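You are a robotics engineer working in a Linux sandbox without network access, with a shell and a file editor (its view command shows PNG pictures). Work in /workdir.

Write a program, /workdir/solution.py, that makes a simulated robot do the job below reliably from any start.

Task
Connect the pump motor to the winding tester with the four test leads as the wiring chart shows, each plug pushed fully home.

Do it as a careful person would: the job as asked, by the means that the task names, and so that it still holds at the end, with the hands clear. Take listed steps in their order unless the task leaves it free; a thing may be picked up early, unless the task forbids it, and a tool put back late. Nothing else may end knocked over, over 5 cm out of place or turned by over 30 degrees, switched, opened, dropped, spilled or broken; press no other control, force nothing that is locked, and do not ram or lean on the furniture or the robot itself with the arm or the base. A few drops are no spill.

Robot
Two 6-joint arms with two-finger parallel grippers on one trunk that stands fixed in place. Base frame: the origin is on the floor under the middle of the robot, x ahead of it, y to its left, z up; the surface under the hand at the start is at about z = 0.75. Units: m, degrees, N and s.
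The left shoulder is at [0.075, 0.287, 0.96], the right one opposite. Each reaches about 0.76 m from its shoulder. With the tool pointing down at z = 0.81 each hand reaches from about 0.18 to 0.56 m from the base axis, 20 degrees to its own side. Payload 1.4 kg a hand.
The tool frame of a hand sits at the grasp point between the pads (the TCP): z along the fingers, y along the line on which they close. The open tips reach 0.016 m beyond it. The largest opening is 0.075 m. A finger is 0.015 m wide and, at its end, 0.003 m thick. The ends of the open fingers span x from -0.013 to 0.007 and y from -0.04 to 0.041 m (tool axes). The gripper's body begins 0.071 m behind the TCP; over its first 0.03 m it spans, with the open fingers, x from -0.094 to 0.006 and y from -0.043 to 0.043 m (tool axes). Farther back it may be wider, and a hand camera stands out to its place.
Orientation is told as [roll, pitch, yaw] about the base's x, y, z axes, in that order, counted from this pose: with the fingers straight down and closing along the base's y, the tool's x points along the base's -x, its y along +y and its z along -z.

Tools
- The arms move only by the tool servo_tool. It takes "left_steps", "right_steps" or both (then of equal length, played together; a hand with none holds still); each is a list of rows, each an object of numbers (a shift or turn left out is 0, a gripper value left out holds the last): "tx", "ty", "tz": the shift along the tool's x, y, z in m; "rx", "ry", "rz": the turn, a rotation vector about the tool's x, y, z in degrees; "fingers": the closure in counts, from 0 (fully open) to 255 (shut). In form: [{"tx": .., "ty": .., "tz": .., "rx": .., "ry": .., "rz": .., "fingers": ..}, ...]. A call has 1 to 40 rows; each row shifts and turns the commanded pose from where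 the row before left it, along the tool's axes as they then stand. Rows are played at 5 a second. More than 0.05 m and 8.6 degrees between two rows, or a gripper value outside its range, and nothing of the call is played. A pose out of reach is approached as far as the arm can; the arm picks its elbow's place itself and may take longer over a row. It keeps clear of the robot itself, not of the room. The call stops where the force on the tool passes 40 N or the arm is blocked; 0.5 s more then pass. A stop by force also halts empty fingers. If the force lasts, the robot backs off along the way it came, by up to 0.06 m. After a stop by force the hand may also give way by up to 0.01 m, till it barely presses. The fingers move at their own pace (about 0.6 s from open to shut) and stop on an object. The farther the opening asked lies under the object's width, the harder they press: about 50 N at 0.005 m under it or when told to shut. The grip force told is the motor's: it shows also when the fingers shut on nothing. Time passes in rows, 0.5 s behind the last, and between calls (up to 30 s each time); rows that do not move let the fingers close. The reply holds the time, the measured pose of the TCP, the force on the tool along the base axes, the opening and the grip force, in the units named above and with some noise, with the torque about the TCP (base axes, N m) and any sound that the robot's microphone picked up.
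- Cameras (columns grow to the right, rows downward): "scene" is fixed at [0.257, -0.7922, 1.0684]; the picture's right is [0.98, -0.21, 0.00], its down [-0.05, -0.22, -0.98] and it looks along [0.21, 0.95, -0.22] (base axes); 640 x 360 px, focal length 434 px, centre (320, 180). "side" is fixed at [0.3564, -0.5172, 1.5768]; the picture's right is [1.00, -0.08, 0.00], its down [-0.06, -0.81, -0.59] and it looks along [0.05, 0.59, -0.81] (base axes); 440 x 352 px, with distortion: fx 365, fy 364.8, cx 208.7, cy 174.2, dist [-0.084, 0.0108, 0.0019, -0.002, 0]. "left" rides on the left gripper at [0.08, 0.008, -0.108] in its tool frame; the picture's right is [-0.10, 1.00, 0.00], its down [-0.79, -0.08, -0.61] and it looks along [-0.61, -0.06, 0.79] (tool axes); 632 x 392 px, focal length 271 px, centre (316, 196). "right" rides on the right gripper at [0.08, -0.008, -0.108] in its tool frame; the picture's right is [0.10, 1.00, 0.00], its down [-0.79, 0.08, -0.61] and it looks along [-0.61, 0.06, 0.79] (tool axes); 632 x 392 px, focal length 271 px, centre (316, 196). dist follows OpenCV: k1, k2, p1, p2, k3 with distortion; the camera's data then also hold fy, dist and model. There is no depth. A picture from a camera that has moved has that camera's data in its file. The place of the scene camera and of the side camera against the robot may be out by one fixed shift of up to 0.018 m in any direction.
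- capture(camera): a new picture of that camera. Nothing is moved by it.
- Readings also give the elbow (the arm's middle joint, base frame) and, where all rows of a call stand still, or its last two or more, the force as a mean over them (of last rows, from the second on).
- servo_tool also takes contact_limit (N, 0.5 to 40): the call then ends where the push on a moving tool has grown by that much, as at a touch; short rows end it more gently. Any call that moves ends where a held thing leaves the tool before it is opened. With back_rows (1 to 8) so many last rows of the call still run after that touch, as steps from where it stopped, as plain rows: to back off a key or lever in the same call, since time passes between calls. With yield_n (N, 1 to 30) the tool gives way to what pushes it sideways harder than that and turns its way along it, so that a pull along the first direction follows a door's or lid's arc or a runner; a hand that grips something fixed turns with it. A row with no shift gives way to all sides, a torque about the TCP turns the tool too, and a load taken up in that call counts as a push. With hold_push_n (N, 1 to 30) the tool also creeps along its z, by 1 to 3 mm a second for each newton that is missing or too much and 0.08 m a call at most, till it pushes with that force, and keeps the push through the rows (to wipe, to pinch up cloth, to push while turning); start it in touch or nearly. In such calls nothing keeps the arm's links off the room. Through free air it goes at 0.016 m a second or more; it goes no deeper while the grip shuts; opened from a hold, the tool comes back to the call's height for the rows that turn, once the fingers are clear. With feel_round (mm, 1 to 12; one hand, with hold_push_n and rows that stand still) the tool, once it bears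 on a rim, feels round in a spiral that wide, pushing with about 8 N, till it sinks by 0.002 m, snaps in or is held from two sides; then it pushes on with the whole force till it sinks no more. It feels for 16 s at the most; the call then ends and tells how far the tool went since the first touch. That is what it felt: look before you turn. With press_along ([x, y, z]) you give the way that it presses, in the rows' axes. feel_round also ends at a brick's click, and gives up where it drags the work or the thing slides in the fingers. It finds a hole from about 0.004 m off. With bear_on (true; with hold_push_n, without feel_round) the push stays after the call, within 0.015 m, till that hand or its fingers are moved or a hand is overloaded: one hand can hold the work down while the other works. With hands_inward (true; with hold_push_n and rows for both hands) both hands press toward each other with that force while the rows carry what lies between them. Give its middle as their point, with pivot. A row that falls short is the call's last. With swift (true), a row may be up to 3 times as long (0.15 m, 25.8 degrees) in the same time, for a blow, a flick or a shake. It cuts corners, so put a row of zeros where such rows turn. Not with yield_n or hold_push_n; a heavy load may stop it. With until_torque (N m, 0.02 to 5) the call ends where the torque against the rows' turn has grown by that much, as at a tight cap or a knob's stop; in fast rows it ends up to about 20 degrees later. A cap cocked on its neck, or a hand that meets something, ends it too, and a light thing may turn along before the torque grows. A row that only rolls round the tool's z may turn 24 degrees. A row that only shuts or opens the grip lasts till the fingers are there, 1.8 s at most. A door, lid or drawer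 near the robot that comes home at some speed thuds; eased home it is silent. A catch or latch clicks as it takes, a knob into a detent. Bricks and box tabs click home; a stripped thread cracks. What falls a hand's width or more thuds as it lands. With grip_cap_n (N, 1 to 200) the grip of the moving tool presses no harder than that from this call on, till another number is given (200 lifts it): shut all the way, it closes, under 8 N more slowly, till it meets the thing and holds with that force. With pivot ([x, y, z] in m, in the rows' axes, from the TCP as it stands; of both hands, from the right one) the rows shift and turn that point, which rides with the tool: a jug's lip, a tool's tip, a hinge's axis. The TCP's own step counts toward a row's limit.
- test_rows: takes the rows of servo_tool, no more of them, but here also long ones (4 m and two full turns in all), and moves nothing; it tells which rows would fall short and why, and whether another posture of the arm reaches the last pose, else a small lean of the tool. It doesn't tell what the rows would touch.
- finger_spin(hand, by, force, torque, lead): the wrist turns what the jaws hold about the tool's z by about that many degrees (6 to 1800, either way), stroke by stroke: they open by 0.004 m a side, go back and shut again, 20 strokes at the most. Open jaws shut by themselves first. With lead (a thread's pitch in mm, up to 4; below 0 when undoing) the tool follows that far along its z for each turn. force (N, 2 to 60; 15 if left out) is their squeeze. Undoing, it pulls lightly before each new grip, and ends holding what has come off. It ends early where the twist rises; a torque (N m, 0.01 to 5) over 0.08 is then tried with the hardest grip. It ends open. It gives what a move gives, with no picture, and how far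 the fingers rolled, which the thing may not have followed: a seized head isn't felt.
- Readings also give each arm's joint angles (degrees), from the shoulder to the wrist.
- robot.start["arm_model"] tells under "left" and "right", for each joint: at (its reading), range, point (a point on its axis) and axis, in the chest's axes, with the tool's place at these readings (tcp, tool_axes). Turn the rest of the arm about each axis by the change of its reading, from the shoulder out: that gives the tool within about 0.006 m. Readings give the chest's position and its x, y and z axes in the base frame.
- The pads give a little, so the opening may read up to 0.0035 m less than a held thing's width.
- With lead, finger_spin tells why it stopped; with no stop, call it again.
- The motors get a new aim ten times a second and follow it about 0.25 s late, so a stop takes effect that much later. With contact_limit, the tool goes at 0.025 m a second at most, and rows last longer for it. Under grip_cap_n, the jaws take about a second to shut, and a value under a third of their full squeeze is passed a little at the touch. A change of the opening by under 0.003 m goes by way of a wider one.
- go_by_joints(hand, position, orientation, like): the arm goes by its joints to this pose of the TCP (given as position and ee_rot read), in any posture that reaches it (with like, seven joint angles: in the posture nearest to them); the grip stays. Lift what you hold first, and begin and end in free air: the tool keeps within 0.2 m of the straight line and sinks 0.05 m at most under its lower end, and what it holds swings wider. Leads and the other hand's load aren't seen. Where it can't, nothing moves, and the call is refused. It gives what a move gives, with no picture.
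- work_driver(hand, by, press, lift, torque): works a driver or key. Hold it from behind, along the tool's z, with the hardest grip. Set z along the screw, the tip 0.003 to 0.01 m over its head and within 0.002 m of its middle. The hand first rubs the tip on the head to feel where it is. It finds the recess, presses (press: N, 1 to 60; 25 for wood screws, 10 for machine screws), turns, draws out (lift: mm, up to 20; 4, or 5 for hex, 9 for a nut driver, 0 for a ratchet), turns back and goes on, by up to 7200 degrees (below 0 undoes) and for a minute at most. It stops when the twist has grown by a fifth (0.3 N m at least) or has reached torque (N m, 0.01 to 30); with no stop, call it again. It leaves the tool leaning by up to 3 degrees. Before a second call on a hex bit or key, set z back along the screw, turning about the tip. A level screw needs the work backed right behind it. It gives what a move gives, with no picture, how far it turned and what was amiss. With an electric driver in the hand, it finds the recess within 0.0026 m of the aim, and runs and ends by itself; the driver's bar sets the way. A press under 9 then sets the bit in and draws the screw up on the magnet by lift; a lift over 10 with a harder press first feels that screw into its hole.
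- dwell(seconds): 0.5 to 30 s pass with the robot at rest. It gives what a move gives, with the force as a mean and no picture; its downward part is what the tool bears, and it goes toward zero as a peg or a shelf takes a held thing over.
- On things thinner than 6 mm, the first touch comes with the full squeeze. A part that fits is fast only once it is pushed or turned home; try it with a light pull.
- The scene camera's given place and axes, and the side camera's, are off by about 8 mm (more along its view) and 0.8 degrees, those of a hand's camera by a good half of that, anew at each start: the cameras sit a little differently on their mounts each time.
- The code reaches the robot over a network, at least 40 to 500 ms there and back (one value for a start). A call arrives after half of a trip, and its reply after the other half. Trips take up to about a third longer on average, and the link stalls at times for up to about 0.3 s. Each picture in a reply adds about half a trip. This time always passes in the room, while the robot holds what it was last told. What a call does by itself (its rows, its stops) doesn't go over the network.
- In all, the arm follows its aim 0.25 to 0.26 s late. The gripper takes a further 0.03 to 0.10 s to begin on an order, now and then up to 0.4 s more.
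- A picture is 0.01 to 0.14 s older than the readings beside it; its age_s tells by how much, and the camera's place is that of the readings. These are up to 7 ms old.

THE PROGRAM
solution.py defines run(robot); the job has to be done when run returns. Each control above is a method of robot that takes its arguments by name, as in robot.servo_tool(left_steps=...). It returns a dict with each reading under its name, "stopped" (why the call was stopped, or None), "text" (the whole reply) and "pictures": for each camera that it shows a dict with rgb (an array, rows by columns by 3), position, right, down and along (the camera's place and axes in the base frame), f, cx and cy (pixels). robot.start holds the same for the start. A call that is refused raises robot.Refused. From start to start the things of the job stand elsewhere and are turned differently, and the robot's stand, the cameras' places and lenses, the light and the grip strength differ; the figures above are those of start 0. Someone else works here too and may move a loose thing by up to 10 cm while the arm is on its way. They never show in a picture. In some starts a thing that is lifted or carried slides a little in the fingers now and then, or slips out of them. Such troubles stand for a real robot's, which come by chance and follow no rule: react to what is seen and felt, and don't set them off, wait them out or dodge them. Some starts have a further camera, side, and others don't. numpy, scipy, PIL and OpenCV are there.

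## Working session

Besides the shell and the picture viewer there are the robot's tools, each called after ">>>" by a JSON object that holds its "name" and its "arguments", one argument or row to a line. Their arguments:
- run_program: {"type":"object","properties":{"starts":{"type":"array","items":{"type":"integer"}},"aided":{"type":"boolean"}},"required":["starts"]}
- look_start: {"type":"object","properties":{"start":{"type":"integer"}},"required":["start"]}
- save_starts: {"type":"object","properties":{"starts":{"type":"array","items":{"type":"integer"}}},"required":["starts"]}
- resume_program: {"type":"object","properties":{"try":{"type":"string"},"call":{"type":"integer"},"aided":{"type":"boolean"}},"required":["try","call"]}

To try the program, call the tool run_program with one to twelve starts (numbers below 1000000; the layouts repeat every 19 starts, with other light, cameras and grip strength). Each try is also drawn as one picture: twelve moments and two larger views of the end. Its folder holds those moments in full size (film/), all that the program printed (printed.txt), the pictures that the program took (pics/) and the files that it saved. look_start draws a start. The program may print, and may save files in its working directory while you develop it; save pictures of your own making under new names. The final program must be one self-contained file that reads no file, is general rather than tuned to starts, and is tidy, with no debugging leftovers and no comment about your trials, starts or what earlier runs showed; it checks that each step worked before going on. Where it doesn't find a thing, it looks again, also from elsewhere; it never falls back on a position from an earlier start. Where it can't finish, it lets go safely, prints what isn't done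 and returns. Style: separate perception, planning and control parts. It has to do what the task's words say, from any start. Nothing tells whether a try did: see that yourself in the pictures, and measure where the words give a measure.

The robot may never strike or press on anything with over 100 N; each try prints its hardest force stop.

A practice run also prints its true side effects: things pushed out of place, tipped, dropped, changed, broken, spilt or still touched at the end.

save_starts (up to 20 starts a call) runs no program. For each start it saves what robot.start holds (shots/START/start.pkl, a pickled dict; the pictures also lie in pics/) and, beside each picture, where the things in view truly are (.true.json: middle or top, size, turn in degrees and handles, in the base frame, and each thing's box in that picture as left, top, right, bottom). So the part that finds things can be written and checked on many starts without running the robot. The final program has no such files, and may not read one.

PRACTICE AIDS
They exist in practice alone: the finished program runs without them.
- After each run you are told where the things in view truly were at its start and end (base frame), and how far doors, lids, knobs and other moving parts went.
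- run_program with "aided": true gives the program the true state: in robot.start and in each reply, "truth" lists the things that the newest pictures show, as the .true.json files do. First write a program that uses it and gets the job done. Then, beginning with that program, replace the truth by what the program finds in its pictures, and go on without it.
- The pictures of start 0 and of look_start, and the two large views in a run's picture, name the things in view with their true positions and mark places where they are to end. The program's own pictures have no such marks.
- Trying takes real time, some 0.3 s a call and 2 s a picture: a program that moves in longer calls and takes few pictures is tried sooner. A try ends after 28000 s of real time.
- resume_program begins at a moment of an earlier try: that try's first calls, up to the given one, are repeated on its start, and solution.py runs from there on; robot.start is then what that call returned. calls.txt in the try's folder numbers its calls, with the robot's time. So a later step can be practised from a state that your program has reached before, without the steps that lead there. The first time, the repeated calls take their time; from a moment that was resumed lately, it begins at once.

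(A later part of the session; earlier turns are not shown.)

```bash
cd /workdir && cat parts/picture.py parts/panel.py
```

```text
def blur(image, sigma):
    return cv2.GaussianBlur(image, (0, 0), sigma).reshape(image.shape)


def grow(mask, radius):
    size = 2 * int(round(radius)) + 1
    return cv2.dilate(mask.astype(np.uint8), cv2.getStructuringElement(cv2.MORPH_ELLIPSE, (size, size))) > 0


def camera_pose(data):
    axes = np.array([data["right"], data["down"], data["along"]], float).T
    return frame(Rotation.from_matrix(axes).as_matrix(), data["position"])


class Picture:
    """A pinhole picture with the best known pose of its camera."""

    def __init__(self, data, pose):
        self.rgb = np.asarray(data["rgb"], np.float32)
        self.pose = pose
        self.f = float(data["f"])
        self.centre = np.array([data["cx"], data["cy"]]) - 0.5
        self.size = np.array(self.rgb.shape[1::-1])
        self.free = np.ones(self.rgb.shape[:2], bool)
        hue, self.saturation, self.value = cv2.split(cv2.cvtColor(blur(self.rgb, 0.7) / 255, cv2.COLOR_RGB2HSV))
        vivid = (self.saturation > 0.42) & (self.value > 0.08)
        self.masks = {colour: vivid & ((hue - low) % 360 < high - low) for colour, (low, high) in HUES.items()}
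        self.masks["blue"] &= ~grow(self.masks["red"], 2)

    def pixels(self, in_camera):
        return in_camera[..., :2] / np.maximum(in_camera[..., 2:], 1e-3) * self.f + self.centre

    def project(self, points):
        return self.pixels((np.asarray(points) - self.pose[:3, 3]) @ self.pose[:3, :3])

    def rays(self, pixels):
        """Directions in the camera's frame, of unit depth."""
        flat = (np.asarray(pixels, float) - self.centre) / self.f
        return np.concatenate([flat, np.ones(flat.shape[:-1] + (1,))], -1)

    def on_level(self, pixels, height):
        rays = self.rays(pixels) @ self.pose[:3, :3].T
        return self.pose[:3, 3] + rays * (height - self.pose[2, 3]) / np.minimum(rays[..., 2:], -1e-3)

    def pixels_per_metre(self, point):
        return self.f / max((point - self.pose[:3, 3]) @ self.pose[:3, 2], 0.02)

    def sample(self, image, points):
        """The image's values at a grid of points; 0 outside the picture."""
        uv = self.project(points).astype(np.float32)
        return cv2.remap(image.astype(np.float32), uv[..., 0], uv[..., 1], cv2.INTER_LINEAR)

    def silhouette(self, hulls):
        mask = np.zeros(self.free.shape, np.uint8)
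        for points in hulls:
            if ((points - self.pose[:3, 3]) @ self.pose[:3, 2]).max() > 0.02:
                corners = np.int32(np.clip(self.project(points), -8000, 8000) * 8)
                cv2.fillConvexPoly(mask, cv2.convexHull(corners), 1, shift=3)
        return mask > 0

    def cover(self, hulls, margin):
        """Marks what these convex things may hide."""
        self.free &= ~grow(self.silhouette(hulls), margin)


def find_fingertips(pictures, mount):
    """The open fingers' tips, as points of the tool's frame and rays of its camera. The fingers are
    the grey shapes that stay in place while the background changes."""
    picture = pictures[0]
    vivid = np.minimum(np.max([p.saturation * p.value / (p.value + 0.04) for p in pictures], 0), 0.45)
    found = []
    for side, sections in zip((-1, 1), finger_sections(FULL_GAP)):
        tip = (FINGERTIP + [0, FULL_GAP / 2, 0]) * [1, side, 1]
        expected = picture.pixels(apply(inverse(mount), tip))
        corners = picture.pixels(apply(inverse(mount), sections[:3].reshape(-1, 3))) - expected + [16, 10]
        wedge = np.zeros((36, 33), np.uint8)
        cv2.fillConvexPoly(wedge, cv2.convexHull(np.int32(corners * 8)), 255, cv2.LINE_AA, 3)
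        left, top = np.maximum(expected - [56, 50], 0).astype(int)
        score = cv2.matchTemplate(vivid[top:top + 116, left:left + 113], -wedge.astype(np.float32), cv2.TM_CCOEFF_NORMED)
        score = cv2.resize(score, None, fx=5, fy=5, interpolation=cv2.INTER_CUBIC)
        if score.max() < 0.75:
            return None
        at = (np.array(np.unravel_index(score.argmax(), score.shape))[::-1] - 2) / 5
        found.append((tip, picture.rays(at + [left + 16, top + 10])))
    return tuple(map(np.array, zip(*found)))


class Panel:
    """The printed socket plate of a device. Its frame lies in the middle of the row of sockets,
    x away from the robot, y to the left, z up."""

    CELL = 0.0005
    NEAR, FAR, HALF_WIDTH, BORDER = -0.040, 0.022, 0.088, 0.008
    DEPTH_SCALE = {"motor": 0.993, "tester": 0.985}

    def __init__(self, name):
        self.name = name
        x = np.arange(self.FAR + self.BORDER - self.CELL / 2, self.NEAR - self.BORDER, -self.CELL)[:, None]
        y = np.arange(self.HALF_WIDTH + self.BORDER - self.CELL / 2, -self.HALF_WIDTH - self.BORDER, -self.CELL)[None]
        self.from_cells = np.array([[0, -self.CELL, x[0, 0]], [-self.CELL, 0, y[0, 0]], [0, 0, 1]])
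        self.from_cells[0] *= self.DEPTH_SCALE[name]
        beyond = np.maximum(np.maximum(x - self.FAR, self.NEAR - x), np.abs(y) - self.HALF_WIDTH)
        ink = np.zeros(beyond.shape, np.float32)
        bits = np.unpackbits(np.frombuffer(zlib.decompress(base64.b64decode(LETTERING[name])), np.uint8))
        ink[98:132, 36:348] = bits.reshape(34, 312)
        for socket_y in SOCKET_Y:
            ink += 0.7 * np.clip((0.0023 - np.hypot(x, y - socket_y)) / self.CELL + 0.5, 0, 1)
        trusted = beyond < 0.004
        if name == "motor":
            trusted &= x < self.FAR - 0.003
        else:
            trusted &= x > self.NEAR + 0.002
        self.layers = np.dstack([ink, beyond > 0, trusted]).astype(np.float32)

    def search(self, picture, guess, reach, turns):
        """Slides the lettering over the picture, within `reach` of the guessed pose and at the given
        turns from it. Returns the best pose and its correlation."""
        cell = 0.0015
        template = blur(cv2.resize(self.layers[22:-20, 27:-27, 0], None, fx=1 / 3, fy=1 / 3,
                                   interpolation=cv2.INTER_AREA), 0.8)
        middle = self.from_cells @ [26.5 + 1.5 * template.shape[1], 21.5 + 1.5 * template.shape[0], 1]
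        pad = np.ceil(np.asarray(reach) / cell).astype(int)
        rows, cols = template.shape + 2 * pad
        x, y = np.meshgrid((rows - 1) / 2 - np.arange(rows), (cols - 1) / 2 - np.arange(cols), indexing="ij")
        grid = np.dstack([x * cell + middle[0], y * cell + middle[1], np.zeros_like(x)])
        grey = picture.rgb.min(2)
        best = (guess, 0.0)
        for degrees in turns:
            pose = guess @ frame(turn(Z, degrees), np.zeros(3))
            flat = picture.sample(grey, apply(pose, grid))
            paper = cv2.morphologyEx(flat, cv2.MORPH_CLOSE, np.ones((5, 5), np.uint8))
            ink = blur((paper - flat) / (paper + 60.0), 0.6)
            ink[::2, ::2] += 0.02
            score = cv2.matchTemplate(ink, template, cv2.TM_CCOEFF_NORMED)
            at = np.unravel_index(score.argmax(), score.shape)
            if score[at] > best[1]:
                best = (pose @ frame(np.eye(3), np.r_[(pad - at) * cell, 0.0]), float(score[at]))
        return best

    def render(self, picture, in_camera, origin, size):
        """The plate's layers as a window of the picture would show them."""
        centre = (picture.centre - origin) * 2 + 0.5
        lens = np.array([[2 * picture.f, 0, centre[0]], [0, 2 * picture.f, centre[1]], [0, 0, 1]])
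        warp = lens @ in_camera[:3, [0, 1, 3]] @ self.from_cells
        smooth = blur(self.layers, max(0.25 * np.linalg.norm(in_camera[:3, 3]) / picture.f / self.CELL, 0.4))
        fine = cv2.warpPerspective(smooth, warp, tuple(int(n) for n in 2 * size))
        return cv2.resize(fine, tuple(int(n) for n in size), interpolation=cv2.INTER_AREA)

    def align(self, picture, guess):
        """Refines the plate's pose by comparing its rendering with the picture.
        Returns the pose in the camera's frame, its information matrix and the correlation, or None."""
        pose = inverse(picture.pose) @ guess
        outline = np.array([[x, y, 0] for x in (self.NEAR - 0.01, self.FAR + 0.01) for y in (-0.1, 0.1)])
        corners = picture.pixels(apply(pose, outline))
        origin = np.clip(corners.min(0) - 4, 0, picture.size).astype(int)
        end = np.clip(corners.max(0) + 4, 0, picture.size).astype(int)
        if (end - origin).min() < 12:
            return None
        window = np.s_[origin[1]:end[1], origin[0]:end[0]]
        rgb, per_mm = picture.rgb[window], 0.001 * picture.f / np.linalg.norm(pose[:3, 3])
        rays = picture.rays(np.dstack(np.meshgrid(np.arange(origin[0], end[0]), np.arange(origin[1], end[1]))))
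        stroke = np.ones((2 * int(2.5 * per_mm) + 3,) * 2, np.uint8)
        paper = cv2.morphologyEx(blur(rgb.min(2), 0.7), cv2.MORPH_CLOSE, stroke)
        coloured = blur(rgb.min(2), 0.7) < 0.5 * blur(rgb.max(2), 0.7) - 8
        start = pose
        for sigma in (2.5 * per_mm, 2.5 * per_mm, 1.2 * per_mm, 0.7, 0.7):
            layers = self.render(picture, pose, origin, end - origin)
            trusted = (layers[..., 2] > 0.5) & picture.free[window]
            inner = trusted & ~grow(layers[..., 1] > 0.2, sigma + 1.5)
            if inner.sum() < 300:
                return None
            hidden = inner & ((paper < 0.55 * np.percentile(paper[inner], 75)) | coloured)
            use = trusted & ~grow(hidden, 1.5 + 2 * per_mm) & ~(grow(hidden, 2 + 7 * per_mm) & ~inner)
            if (use & inner).sum() < 300:
                return None
            weight = use.astype(np.float32)[..., None]

            def local(image, width):
                return blur(image * weight, width) / (blur(weight, width) + 1e-4)

            wide = 5.0 * per_mm + sigma
            light = local(rgb.mean(2, keepdims=True), wide) + 10.0
            seen = ((local(rgb, sigma) - local(rgb, wide)) / light)[use]
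            for _ in range(3):
                model = blur(self.render(picture, pose, origin, end - origin)[..., :2], 0.7)
                slope_v, slope_u = np.gradient(model, axis=(0, 1))
                flow = self.flow(picture, pose, rays)
                stack = np.concatenate([model[..., None], slope_u[..., None] * flow[..., None, 0, :]
                                        + slope_v[..., None] * flow[..., None, 1, :]], -1)
                stack = stack.reshape(stack.shape[:2] + (14,)).astype(np.float32)
                stack = (local(stack, sigma) - local(stack, wide))[use].reshape(-1, 2, 7).astype(float)
                paints = np.linalg.lstsq(stack[..., 0], seen, rcond=None)[0]
                fitted = stack[..., 0] @ paints
                miss = seen - fitted
                spread = np.zeros(use.shape, np.float32)
                spread[use] = (miss ** 2).mean(1)
                spread = local(spread[..., None], 2.0 * per_mm)[use][:, 0]
                trust = 1.0 / (spread + 2.0 * np.median(spread) + 1e-5)
                jacobian = -np.einsum("nlk,lc->nck", stack[..., 1:], paints)
                weighted = jacobian * trust[:, None, None] / (30.0 * max(sigma, 1.0) ** 2)
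                information = np.einsum("nck,ncj->kj", weighted, jacobian)
                prior = np.diag(1.0 / np.array([0.02, 0.02, 0.02, 0.06, 0.06, 0.06]) ** 2)
                pull = np.einsum("nck,nc->k", weighted, miss) - prior @ untwist(inverse(start) @ pose)
                pose = pose @ twist(np.linalg.solve(information + prior, pull))
        lettered = np.abs(stack[:, 1, 0]) < 0.02
        if lettered.sum() < 100 or stack[lettered, 0, 0].std() < 0.02:
            return None
        match = -np.corrcoef(seen[lettered].mean(1), stack[lettered, 0, 0])[0, 1]
        return pose, information, match

    @staticmethod
    def flow(picture, pose, rays):
        """How the plate's image moves (pixels) at each ray with a small twist of the plate."""
        depth = pose[:3, 3] @ pose[:3, 2] / np.minimum(rays @ pose[:3, 2], -0.02)
        points = (rays * depth[..., None] - pose[:3, 3]) @ pose[:3, :3]
        rows = (np.eye(3)[:2] - rays[..., :2, None] * Z) * (picture.f / depth)[..., None, None] @ pose[:3, :3]
        return np.concatenate([rows, np.cross(points[..., None, :], rows)], -1)
```

```bash
cd /workdir && cat parts/plugs.py parts/calib.py
```

```text
def prism(radius, sides, front, back):
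    ring = heading(np.arange(sides) * 360.0 / sides) * radius
    return np.vstack([ring + Z * front, ring + Z * back])


PLUG_HULLS = [prism(0.0075, 6, 0.0, -BODY), prism(0.004, 8, -BODY, -BODY - RELIEF),
              prism(0.0021, 6, -BODY - RELIEF, -BODY - RELIEF - 0.008)]
LYING_SPREAD = np.array([0.01, 0.0015, 0.01, 0.04, 0.3, 0.15])


def lying_plug(face, degrees):
    """The pose of a plug that lies on one of its flats with its pin pointing this way; its y is up."""
    along = heading(degrees)
    return frame(np.array([np.cross(Z, along), Z, along]).T, face)


def plug_middle(plug):
    return apply(plug, [0.0, 0.0, -BODY / 2])


class Outline:
    """The edge of one colour in a picture, around the place where a plug is expected."""

    def __init__(self, picture, colour, plug):
        self.picture, self.mask = picture, picture.masks[colour]
        self.scale = picture.pixels_per_metre(plug_middle(plug))
        near = picture.silhouette([apply(plug, prism(0.02, 8, 0.012, -BODY - RELIEF - 0.008))])
        self.unknown = ~picture.free | grow(np.any([m for c, m in picture.masks.items() if c != colour], 0), 2)
        self.unknown[[0, -1]] = self.unknown[:, [0, -1]] = True
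        slope = -np.dstack(np.gradient(blur(self.mask.astype(np.float32), 1.5))[::-1])
        points, normals, cut = [], [], []
        for du, dv in ((1, 0), (-1, 0), (0, 1), (0, -1)):
            v, u = np.nonzero((self.mask & near & ~np.roll(self.mask, (-dv, -du), (0, 1)))[1:-1, 1:-1])
            v, u = v + 1, u + 1
            points.append(np.c_[u + du / 2, v + dv / 2])
            normals.append(slope[v, u] + slope[v + dv, u + du] + [1e-3 * du, 1e-3 * dv])
            cut.append(self.unknown[v + dv, u + du])
        self.points, self.normals, self.cut = np.vstack(points), unit(np.vstack(normals)), np.concatenate(cut)

    def misses(self, plug, swell):
        """How far (m) each edge point lies outside the plug's silhouette. Where something may hide
        the rest of the plug, lying inside is no miss."""
        distances = []
        for hull in PLUG_HULLS:
            pixels = self.picture.project(apply(plug, hull))
            corners = pixels[cv2.convexHull(pixels.astype(np.float32), returnPoints=False)[:, 0]]
            edges = np.roll(corners, -1, 0) - corners
            outward = unit(edges[:, ::-1] * [1, -1] + 1e-9)
            beyond = self.points @ outward.T - np.sum(corners * outward, 1)
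            facing = (self.normals @ outward.T > -0.5) | self.cut[:, None]
            distances.append(np.where(facing, beyond, -1e3).max(1))
        miss = (np.min(distances, 0) - swell) / self.scale
        return np.where(self.cut, np.maximum(miss, 0), miss)

    def agreement(self, plug):
        """The visible share of the plug's body, and how well the colour fills it and no more (at best 1)."""
        body = self.picture.silhouette([apply(plug, prism(0.0066, 12, -0.0005, -BODY))])
        whole = 2 * 0.0066 * BODY * self.scale ** 2
        inside = body & (self.mask | ~self.unknown)
        around = self.picture.silhouette([apply(plug, prism(0.012, 12, 0.005, -BODY + 0.004))])
        around &= ~grow(self.picture.silhouette([apply(plug, PLUG_HULLS[0])]), 1 + 0.001 * self.scale) & ~self.unknown
        fill = (self.mask & inside).sum() / max(inside.sum(), 1)
        spill = (self.mask & around).sum() / max(around.sum(), 1)
        return inside.sum() / max(body.sum(), 0.4 * whole), fill - spill


def fit_plug(pictures, colour, guess, spread):
    """Fits the plug's silhouette to its colour in the pictures; `spread` tells how far it may be
    from the guess along and about its own axes. Returns its pose and the agreement with each picture."""
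    outlines = [Outline(picture, colour, guess) for picture in pictures]
    spread = np.r_[spread, [0.5] * len(outlines)]
    pivot = frame(np.eye(3), [0.0, 0.0, -BODY / 2])

    def pose(x):
        return guess @ pivot @ twist(x[:6]) @ inverse(pivot)

    def misses(x):
        found = np.concatenate([outline.misses(pose(x), swell) for outline, swell in zip(outlines, x[6:])])
        return np.r_[x / spread, found / 0.0012], np.r_[np.ones(len(x)), 1 / (1 + (found / gate) ** 2) ** 2]

    x = np.zeros(len(spread))
    for gate in (0.008, 0.004, 0.002, 0.001):
        x = robust_fit(misses, x, np.r_[[1e-5] * 3, [1e-3] * 3, [0.01] * len(outlines)], rounds=3)
    return pose(x), np.array([outline.agreement(pose(x)) for outline in outlines])


def find_plugs(picture, colour, low, high):
    """The plugs of this colour that lie on the table between two corners (x, y), each with a score."""
    cell = 0.0015
    x, y = np.meshgrid(np.arange(low[0], high[0], cell), np.arange(low[1], high[1], cell), indexing="ij")
    table = np.dstack([x, y, np.full_like(x, LYING)])
    mask = picture.sample(picture.masks[colour], table)
    metal = picture.sample((picture.saturation < 0.45) & picture.free, table)
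    thick = np.argwhere(ndimage.distance_transform_edt(mask > 0.5) * cell > 0.0052)[:4000]
    turns = np.arange(0, 360, 10)

    def mean(image, along, across):
        offsets = np.array([[a, b, 0.0] for a in along for b in across]) / cell
        at = thick[:, None, None] + np.einsum("tij,nj->tni", turn(Z, turns), offsets)[..., :2]
        return ndimage.map_coordinates(image, np.moveaxis(at, -1, 0), order=0).mean(-1)

    score = (mean(mask, (-0.014, -0.007, 0.007, 0.014), (-0.0045, 0.0045))
             - 0.7 * mean(mask, (0.022, 0.027), (-0.004, 0, 0.004))
             - 0.5 * mean(mask, (-0.023, -0.01, 0.01), (-0.012, 0.012))
             + 0.3 * mean(mask, (-0.021, -0.025, -0.03), (0,))
             + 0.3 * mean(metal, (0.021, 0.024, 0.027), (0,)))
    found = []
    while score.size and score.max() > 0.85:
        i, t = np.unravel_index(score.argmax(), score.shape)
        guess = lying_plug(table[tuple(thick[i])] + heading(turns[t]) * BODY / 2, turns[t])
        plug, [(visible, agreement)] = fit_plug([picture], colour, guess, LYING_SPREAD)
        if visible > 0.6 and agreement > 0.65:
            found.append((plug, visible * agreement * score[i, t]))
        offset = (thick - thick[i]) * cell @ turn(Z, turns[t])[:2, :2]
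        score[(np.abs(offset) < [0.026, 0.011]).all(1)] = 0
    return found


class Calibration:
    """Where the hands, their cameras and the two devices really are.

    Each arm has unknown joint offsets, a sag under the hand's weight, a shift of its readings and
    a seat of its camera. These and the devices' places are fitted to all that was seen and touched."""

    ARM_SPREAD = np.r_[[1.6] * 6, [2.0] * 6, [0.003] * 3, [0.0045] * 3, [0.008] * 3]
    ARM_MEAN = np.r_[[0.0] * 6, 0.0, 1.5, 2.8, 6.0, 11.5, 5.0, 0.0, 0.0, 0.006, [0.0] * 6]
    PLATE_NOISE = np.diag(np.array([0.0007, 0.001, 0.0007, 0.006, 0.01, 0.004]) ** 2)

    def __init__(self, kinematics, mounts):
        self.kinematics, self.mounts = kinematics, mounts
        self.arms = {hand: self.ARM_MEAN.copy() for hand in HANDS}
        self.places = {}
        self.plates = {hand: [] for hand in HANDS}
        self.touches = {hand: [] for hand in HANDS}
        self.tips = {}

    def true_joints(self, hand, q):
        return q + self.arms[hand][:6] + self.arms[hand][6:12] * self.kinematics[hand].levers(q)

    def tool(self, hand, q):
        """The tool's pose at these joint readings."""
        return shifted(self.kinematics[hand].forward(self.true_joints(hand, q)), self.arms[hand][12:15])

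    def joints(self, hand, tool):
        """The joint readings at which the tool has this pose, and their distance from the limits."""
        q, margin = self.kinematics[hand].solve(shifted(tool, -self.arms[hand][12:15]))
        first = 2 * q - self.true_joints(hand, q)
        read = first + q - self.true_joints(hand, first)
        return read, np.minimum(margin + 2.0, self.kinematics[hand].margin(read))

    def mount(self, hand):
        """The camera's pose in the tool's frame."""
        return self.mounts[hand] @ twist(self.arms[hand][15:])

    def device(self, name):
        return frame(turn(Z, np.degrees(self.places[name][3])), self.places[name][:3])

    def add_plate(self, hand, q, name, in_camera, information):
        if name not in self.places:
            pose = self.tool(hand, q) @ self.mount(hand) @ in_camera
            self.places[name] = np.r_[pose[:3, 3], np.radians(azimuth(pose[:3, 0]))]
        spread = np.linalg.inv(information + 100 * np.eye(6)) + self.PLATE_NOISE
        self.plates[hand].append((q, name, in_camera, np.linalg.inv(np.linalg.cholesky(spread))))

    def add_touch(self, hand, q, point):
        """A point of the hand was on the table at these joint readings."""
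        self.touches[hand].append((q, point))

    def add_tips(self, hand, points, rays):
        """Points of the fingers were seen along these rays of the hand's camera."""
        self.tips[hand] = (points, rays)

    def fit(self):
        names, size = list(self.places), len(self.ARM_MEAN)

        def misses(x):
            self.arms = dict(zip(HANDS, x[:2 * size].reshape(2, -1)))
            self.places = dict(zip(names, x[2 * size:].reshape(-1, 4)))
            sure = [(self.arms[hand] - self.ARM_MEAN) / self.ARM_SPREAD for hand in HANDS]
            sure.append([(self.places[name][2] - TABLE - PLATE_HEIGHT[name]) / 0.001 for name in names])
            sure = np.concatenate(sure)
            found = np.concatenate([part for hand in HANDS for part in self.misses(hand)] + [[]])
            return np.r_[sure, found], np.r_[np.ones(len(sure)), 1 / np.sqrt(1 + (found / 2) ** 2)]

        start = np.concatenate([self.arms[hand] for hand in HANDS] + [self.places[name] for name in names])
        steps = np.r_[self.ARM_SPREAD, self.ARM_SPREAD, [0.01] * 4 * len(names)] * 0.01
        misses(robust_fit(misses, start, steps, rounds=2))

    def misses(self, hand):
        if self.plates[hand]:
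            q, names, in_camera, whiten = zip(*self.plates[hand])
            devices = {name: inverse(self.device(name)) for name in self.places}
            seen = self.tool(hand, np.array(q)) @ self.mount(hand) @ np.array(in_camera)
            yield np.einsum("nij,nj->ni", whiten, untwist(np.array([devices[n] for n in names]) @ seen)).ravel()
        if self.touches[hand]:
            q, points = map(np.array, zip(*self.touches[hand]))
            yield (apply(self.tool(hand, q), points[:, None])[:, 0, 2] - TABLE) / 0.001
        if hand in self.tips:
            points, rays = self.tips[hand]
            seen = apply(inverse(self.mount(hand)), points)
            yield (seen[:, :2] / seen[:, 2:] - rays[:, :2]).ravel() / 0.002
```

```bash
cd /workdir && cat parts/plan.py parts/arms.py
```

```text
# ======================================================================================
# Planning
# ======================================================================================

PICK_GAP, HELD_GAP = 0.030, 0.0135
GRIP_BACK = 0.010
HOVER = 0.008


def best(cost):
    """The index of the least cost, or None if all are infinite."""
    return int(np.argmin(cost)) if np.isfinite(cost).any() else None


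def shortfall(value, wanted, least):
    """A cost that grows from 0 at the wanted value to 1 at the least one and is infinite below."""
    return np.where(value < least, np.inf, np.clip((wanted - value) / (wanted - least), 0, 1) ** 2)


def combinations(*values):
    return np.array(list(itertools.product(*values)), float).T


def hand_points(gap):
    """Points on a gripper, and spheres (x, y, z, radius) around its motor and camera."""
    points = []
    for z in (0.0165, 0.010, 0.0, -0.013, -0.03, -0.05, -0.071):
        back, front, thickness = (np.interp(-z, -FINGER[:, 0], FINGER[:, i]) for i in (1, 2, 3))
        points += [[x, side * (gap / 2 + y), z, 0.0] for side in (-1, 1) for y in (0.0, thickness)
                   for x in np.linspace(back, front, 2 + int((front - back) / 0.025))]
    points += [[x, y, z, 0.0] for x in (-0.094, -0.043, 0.008) for y in (-0.05, 0, 0.05) for z in (-0.1, -0.071)]
    return np.array(points + [[-0.044, 0, -0.12, 0.036], [-0.044, 0, -0.165, 0.045], [0.087, 0, -0.117, 0.022],
                              [0.055, 0, -0.115, 0.012], [0.025, 0, -0.115, 0.012]])


def hand_spheres(gap):
    fingers = [[x, side * (gap / 2 + y), z, radius] for side in (-1, 1) for x, y, z, radius in (
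        (-0.002, 0.002, 0.005, 0.013), (-0.012, 0.003, -0.018, 0.021), (-0.015, 0.008, -0.05, 0.028),
        (-0.06, 0.008, -0.06, 0.032))]
    body = [[x, y, -0.083, 0.034] for x in (-0.068, -0.02) for y in (-0.025, 0.025)]
    return np.vstack([fingers, body, hand_points(gap)[-5:]])


def box_distance(points, pose, low, high):
    beyond = np.abs(apply(inverse(pose), points) - np.add(low, high) / 2) - np.subtract(high, low) / 2
    return np.linalg.norm(np.maximum(beyond, 0), axis=-1) + np.minimum(beyond.max(-1), 0)


class Room:
    """What the arms have to keep clear of, and the poses that they can take in it."""

    def __init__(self, calibration):
        self.calibration = calibration
        self.plugged = set()

    def socket(self, colour, device):
        index = SOCKETS[device].index(WIRING[colour][device])
        return apply(self.calibration.device(device), [0.0, SOCKET_Y[index], 0.0])

    def boxes(self, but=None):
        boxes = [(np.eye(4), *STAND_BOX)]
        for name in self.calibration.places:
            boxes += [(self.calibration.device(name), *box) for box in DEVICE_BOXES[name] + [CHART_BOX]]
        return boxes + [(frame(np.eye(3), self.socket(*end)), (-0.008, -0.008, 0.0), (0.008, 0.008, 0.06))
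                        for end in self.plugged if end != but]

    def spheres(self, hand, q, on_hand):
        """Centres and radii for the arm and for these spheres of its hand."""
        calibration = self.calibration
        tool, joints, _ = calibration.kinematics[hand].chain(calibration.true_joints(hand, q))
        links = [joints[..., i, :] + share * (joints[..., i + 1, :] - joints[..., i, :])
                 for i in (1, 2) for share in (0.25, 0.5, 0.75, 1.0)] + [joints[..., 4, :]]
        centres = np.concatenate([np.stack(links, -2), apply(tool, on_hand[:, :3])], -2)
        return centres + calibration.arms[hand][12:15], np.r_[[0.05] * 8, 0.04, on_hand[:, 3]]

    def clearances(self, hand, q, gap, other=None, but=None):
        """The arm's distance from the table, from what stands on it, and from the other arm, which is
        given by its joints and its gap."""
        centres, radii = self.spheres(hand, q, hand_points(gap))
        table = (centres[..., 2] - radii).min(-1) - TABLE
        things = np.min([(box_distance(centres, *box) - radii).min(-1) for box in self.boxes(but)], 0)
        if other is None:
            return table, things, np.ones_like(table)
        centres, radii = self.spheres(hand, q, hand_spheres(gap))
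        others, sizes = self.spheres(OTHER[hand], other[0], hand_spheres(other[1]))
        apart = np.linalg.norm(centres[..., None, :] - others, axis=-1) - radii[:, None] - sizes
        return table, things, apart.min((-1, -2))

    def strain(self, hand, tools, gap, height=(0.0, -1.0), other=None, but=None):
        """A cost for each tool pose: how near it takes the arm to its limits and to obstacles.
        `height` is the wanted and the least distance from the table."""
        q, margin = self.calibration.joints(hand, tools)
        cost = shortfall(margin, 9.0, 2.0)
        open_ = np.isfinite(cost)
        if open_.any():
            table, things, arm = self.clearances(hand, q[open_], gap, other, but)
            cost[open_] += shortfall(table, *height) + shortfall(things, 0.009, 0.002) + shortfall(arm, 0.05, 0.02)
        return cost

    def route(self, hand, start, goal, gap, other):
        """Joint waypoints from start to goal: straight if that is clear, else by raised detours."""
        ends = np.array([start, goal])
        wanted = np.minimum([0.035, 0.012, 0.035], np.min(self.clearances(hand, ends, gap, other), 1) - 0.001)

        def cost(a, b):
            q = np.linspace(a, b, 3 + int(np.abs(b - a).max() / 4))
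            lack = np.maximum(wanted - np.min(self.clearances(hand, q, gap, other), 1), 0)
            return np.abs(b - a).max() + 2e4 * lack.sum() + 1e6 * (lack > np.maximum(0.7 * wanted, 0.002)).any()

        options = [(cost(start, goal), [goal])]
        if options[0][0] > np.abs(goal - start).max():
            back, aside, up = combinations((0, 0.06, 0.12), (0, 0.08), (0, 0.05, 0.11, 0.18))
            detours = []
            for q in (start, (start + goal) / 2, goal):
                tools = shifted(self.calibration.tool(hand, q), np.c_[-back, aside * SIDE[hand], up])
                vias, margin = self.calibration.joints(hand, tools)
                detours += [(cost(start, via), cost(via, goal), via) for via in vias[margin > 1.0]]
            options += [(out + home + 10, [via, goal]) for out, home, via in detours]
            firsts = sorted(detours, key=lambda d: d[0] + 0.05 * d[1])[:5]
            lasts = sorted(detours, key=lambda d: d[1] + 0.05 * d[0])[:5]
            options += [(a[0] + cost(a[2], b[2]) + b[1] + 20, [a[2], b[2], goal]) for a in firsts for b in lasts]
        price, waypoints = min(options, key=lambda option: option[0])
        return waypoints if price < 1e6 else None


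def grasp_pose(plug, tilt, lean=0.0, skew=0.0, gap=PICK_GAP):
    """The tool's pose with its open fingers astride a lying plug, 1 mm over the table, and the
    plug's pose in the tool's frame once they have shut."""
    toward = azimuth(plug[..., :3, 2]) + skew
    rot = hand_rotation(toward, tilt, lean)
    along = heading(toward)
    corners = finger_sections(gap)[:, :2].reshape(-1, 3) @ np.swapaxes(rot, -1, -2)
    up = hand_rotation(toward, 0.0, lean)[..., :, 2] * -1
    middle = plug[..., :3, 3] - plug[..., :3, 2] * BODY / 2
    rise = (TABLE + 0.001 - corners[..., 2].min(-1) - middle[..., 2]) / up[..., 2]
    ahead = np.einsum("...ij,...j->...i", corners, along).max(-1)
    tool = frame(rot, middle + up * rise[..., None] + along * (BODY / 2 - GRIP_BACK - ahead)[..., None])
    held = frame(np.stack([np.cross(up, along), up, along], -1), middle + along * BODY / 2)
    return tool, inverse(tool) @ held


def upright(in_hand, socket, toward):
    """The tool's pose that puts the held plug home in the socket, the fingers pointing `toward`."""
    down = in_hand[..., :3, 2]
    ahead = unit(Z - down * down[..., 2:])
    rot = turn(Z, toward) @ np.stack([ahead, np.cross(ahead, down), -down], -2)
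    return frame(rot, socket - np.einsum("...ij,...j->...i", rot, in_hand[..., :3, 3]))


def standoff(home):
    """The pose in front of and above a socket, from which the hand comes and to which it leaves."""
    return shifted(home, 0.045 * Z - 0.05 * unit(home[..., :3, 2] * [1, 1, 0]))


def plan_insertion(room, hand, in_hand, colour, device):
    """The cost and the heading of the best way for this hand to put a plug in."""
    swing = np.arange(-45.0, 46.0, 5.0)
    toward = azimuth(room.calibration.device(device)[:3, 0]) + swing
    home = upright(in_hand, room.socket(colour, device), toward)
    cost = (swing / 45) ** 2 + room.strain(hand, home, 0.024, (0.025, 0.006), but=(colour, device))
    cost += room.strain(hand, shifted(home, (PIN + HOVER) * Z), HELD_GAP) + room.strain(hand, standoff(home), 0.024)
    return cost.min(), toward[cost.argmin()]


def view_poses(mount, target, distance, around, elevation, roll, above=20.0):
    """Tool poses whose camera sees the target from these directions, `above` the picture's middle."""
    back = heading(around) * np.cos(np.radians(elevation))[..., None] + Z * np.sin(np.radians(elevation))[..., None]
    right = unit(np.cross(back, Z))
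    rot = np.stack([right, np.cross(right, back), -back], -1) @ turn(Z, roll) @ turn(X, -above)
    return frame(rot, target + back * distance[..., None]) @ inverse(mount)


def plan_watch(room, hand, socket, toward, other):
    """A pose from which this hand's camera sees from the side how the other hand puts a plug in."""
    distance, aside, elevation, roll = combinations((0.17, 0.2, 0.24, 0.28), (85, 100, 115, 130, 145),
                                                    (28, 38, 48, 58), range(-180, 180, 20))
    target = socket + 0.02 * Z
    tools = view_poses(room.calibration.mount(hand), target, distance, toward + SIDE[hand] * aside, elevation, roll)
    cost = 10 * distance + ((aside - 110) / 40) ** 2 + ((elevation - 36) / 30) ** 2
    cost += 2 * room.strain(hand, tools, FULL_GAP, (0.06, 0.03), other)
    eyes = (tools @ room.calibration.mount(hand))[:, :3, 3]
    for end in room.plugged:
        for height in (0.005, 0.02, 0.035):
            ray = unit(eyes - socket)
            beside = np.linalg.norm(np.cross(ray, room.socket(*end) + height * Z - socket), axis=-1)
            cost += 3 * np.clip((0.02 - beside) / 0.008, 0, 1) * (ray @ (room.socket(*end) - socket) > 0)
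    index = best(cost)
    return None if index is None else tools[index]


def direct_grasps(room, hand, plug):
    """Grasps after which the plug can be put in: costs, tool poses and poses in the hand."""
    tilt, lean, skew = combinations((24, 28, 32), (-10, 0, 10), (-16, -8, 0, 8, 16))
    tools, in_hand = grasp_pose(plug, tilt, lean, skew)
    cost = ((tilt - 30) / 8) ** 2 + (lean / 10) ** 2 + (skew / 14) ** 2
    cost += room.strain(hand, tools, PICK_GAP) + room.strain(hand, shifted(tools, 0.05 * Z), PICK_GAP)
    return cost, tools, in_hand


def carrying_grasps(room, hand, plug):
    """Any grasps by which the plug can be moved on the table, with their tilts and skews."""
    tilt, skew = combinations((-30, -20, -10, 0, 10, 20, 30), (-15, 0, 15, 165, 180, 195))
    tools, in_hand = grasp_pose(plug, tilt, np.zeros_like(tilt), skew)
    cost = ((tilt - 15) / 40) ** 2 + (wrap(2 * skew) / 35) ** 2
    cost += room.strain(hand, tools, PICK_GAP) + room.strain(hand, shifted(tools, 0.05 * Z), PICK_GAP)
    return cost, tools, in_hand


# ======================================================================================
# Control
# ======================================================================================

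class Setback(Exception):
    """A step did not work; the job goes on from a fresh look."""


def reported_pose(reading, hand):
    rot = Rotation.from_euler("xyz", reading[hand + "_ee_rot"], degrees=True).as_matrix()
    return frame(rot @ np.diag([-1.0, 1.0, -1.0]), reading[hand + "_position"])


class Arms:
    """Moves the hands to true poses and takes their cameras' pictures."""

    def __init__(self, robot):
        self.robot, self.reading = robot, robot.start
        chest = np.array(robot.start["chest position"])
        self.kinematics = {hand: Kinematics(robot.start["arm_model"][hand], chest, SIDE[hand]) for hand in HANDS}
        mounts = {hand: inverse(reported_pose(robot.start, hand)) @ camera_pose(robot.start["pictures"][hand])
                  for hand in HANDS}
        self.calibration = Calibration(self.kinematics, mounts)
        self.room = Room(self.calibration)

    def joints(self, hand):
        return self.kinematics[hand].solve(reported_pose(self.reading, hand))[0]

    def tool(self, hand):
        return self.calibration.tool(hand, self.joints(hand))

    def gap(self, hand):
        return float(self.reading[hand + "_finger_gap"])

    def state(self, hand):
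        return self.joints(hand), self.gap(hand)

    def play(self, rows, **options):
        """Plays rows for one or both hands; tells whether they ran to their end."""
        count = max(map(len, rows.values()))
        for first in range(0, count, 40):
            steps = {hand + "_steps": (own + [{"tx": 0.0}] * count)[first:min(first + 40, count)]
                     for hand, own in rows.items()}
            self.reading = self.robot.servo_tool(**steps, **options)
            if self.reading["stopped"]:
                return False
        return True

    def rows(self, hand, path):
        """The rows that lead the hand from where it is through these joint readings."""
        poses = self.kinematics[hand].forward(np.vstack([self.joints(hand), path]))
        steps = untwist(inverse(poses[:-1]) @ poses[1:]) * np.r_[[1.0] * 3, [180 / np.pi] * 3]
        return [dict(zip(("tx", "ty", "tz", "rx", "ry", "rz"), map(float, step))) for step in steps]

    def line(self, hand, goal, step=0.02, **options):
        """Moves the tool straight to a pose."""
        path, margin = self.calibration.joints(hand, straight_line(self.tool(hand), goal, step, 6.0))
        if margin.min() < -3.0:
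            raise Setback("a pose is out of reach")
        return self.play({hand: self.rows(hand, path)}, **options)

    def settle(self, hand, goal, within, tries=4):
        """Moves to a pose and makes up for what the soft joints leave short."""
        for _ in range(tries):
            if not self.line(hand, goal):
                raise Setback("the hand was stopped")
            if np.linalg.norm((self.tool(hand) - goal)[:3, 3] * [1, 1, 0.4]) < within:
                break

    def way(self, hand, goal, step):
        """Rows along a clear route to a pose."""
        target, margin = self.calibration.joints(hand, goal)
        waypoints = margin > -2 and self.room.route(hand, self.joints(hand), target, self.gap(hand),
                                                    self.state(OTHER[hand]))
        if not waypoints:
            raise Setback("there is no clear way")
        path = []
        for a, b in zip([self.joints(hand)] + waypoints, waypoints):
            poses = self.kinematics[hand].forward(np.linspace(a, b, 21))
            speed = 20 * untwist(inverse(poses[:-1]) @ poses[1:])
            count = max(np.linalg.norm(speed[:, :3], axis=1).max() / step,
                        np.linalg.norm(speed[:, 3:], axis=1).max() / np.radians(min(8.0, 240 * step)))
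            path += list(np.linspace(a, b, 2 + int(count))[1:])
        return self.rows(hand, np.array(path))

    def travel(self, goals, step=0.035, gap=None):
        """Moves one or both hands to poses along clear routes, opening the fingers to `gap`."""
        rows = {hand: self.way(hand, goal, step) for hand, goal in goals.items()
                if np.abs(self.tool(hand) - goal).max() > 0.006 or gap is not None and abs(self.gap(hand) - gap) > 0.003}
        for own in rows.values():
            own[0].update({} if gap is None else {"fingers": closure(gap)})
        if rows and not self.play(rows):
            raise Setback("the hand was stopped on its way")
        if any(np.linalg.norm((self.tool(hand) - goal)[:3, 3]) > 0.02 for hand, goal in goals.items()):
            raise Setback("the hand fell short")

    def grip(self, hand, gap):
        self.play({hand: [{"fingers": closure(gap)}]})
        return self.gap(hand)

    def look(self, hand):
        data = self.robot.capture(camera=hand)["pictures"][hand]
        picture = Picture(data, self.tool(hand) @ self.calibration.mount(hand))
        picture.cover([apply(self.tool(hand), hull) for hull in hand_hulls(self.gap(hand))], 3)
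        picture.cover([apply(self.tool(OTHER[hand]), hull) for hull in hand_hulls(self.gap(OTHER[hand]))], 4)
        return picture


def closure(gap):
    return float(np.clip(round(255 * (1 - gap / FULL_GAP)), 0, 255))
```

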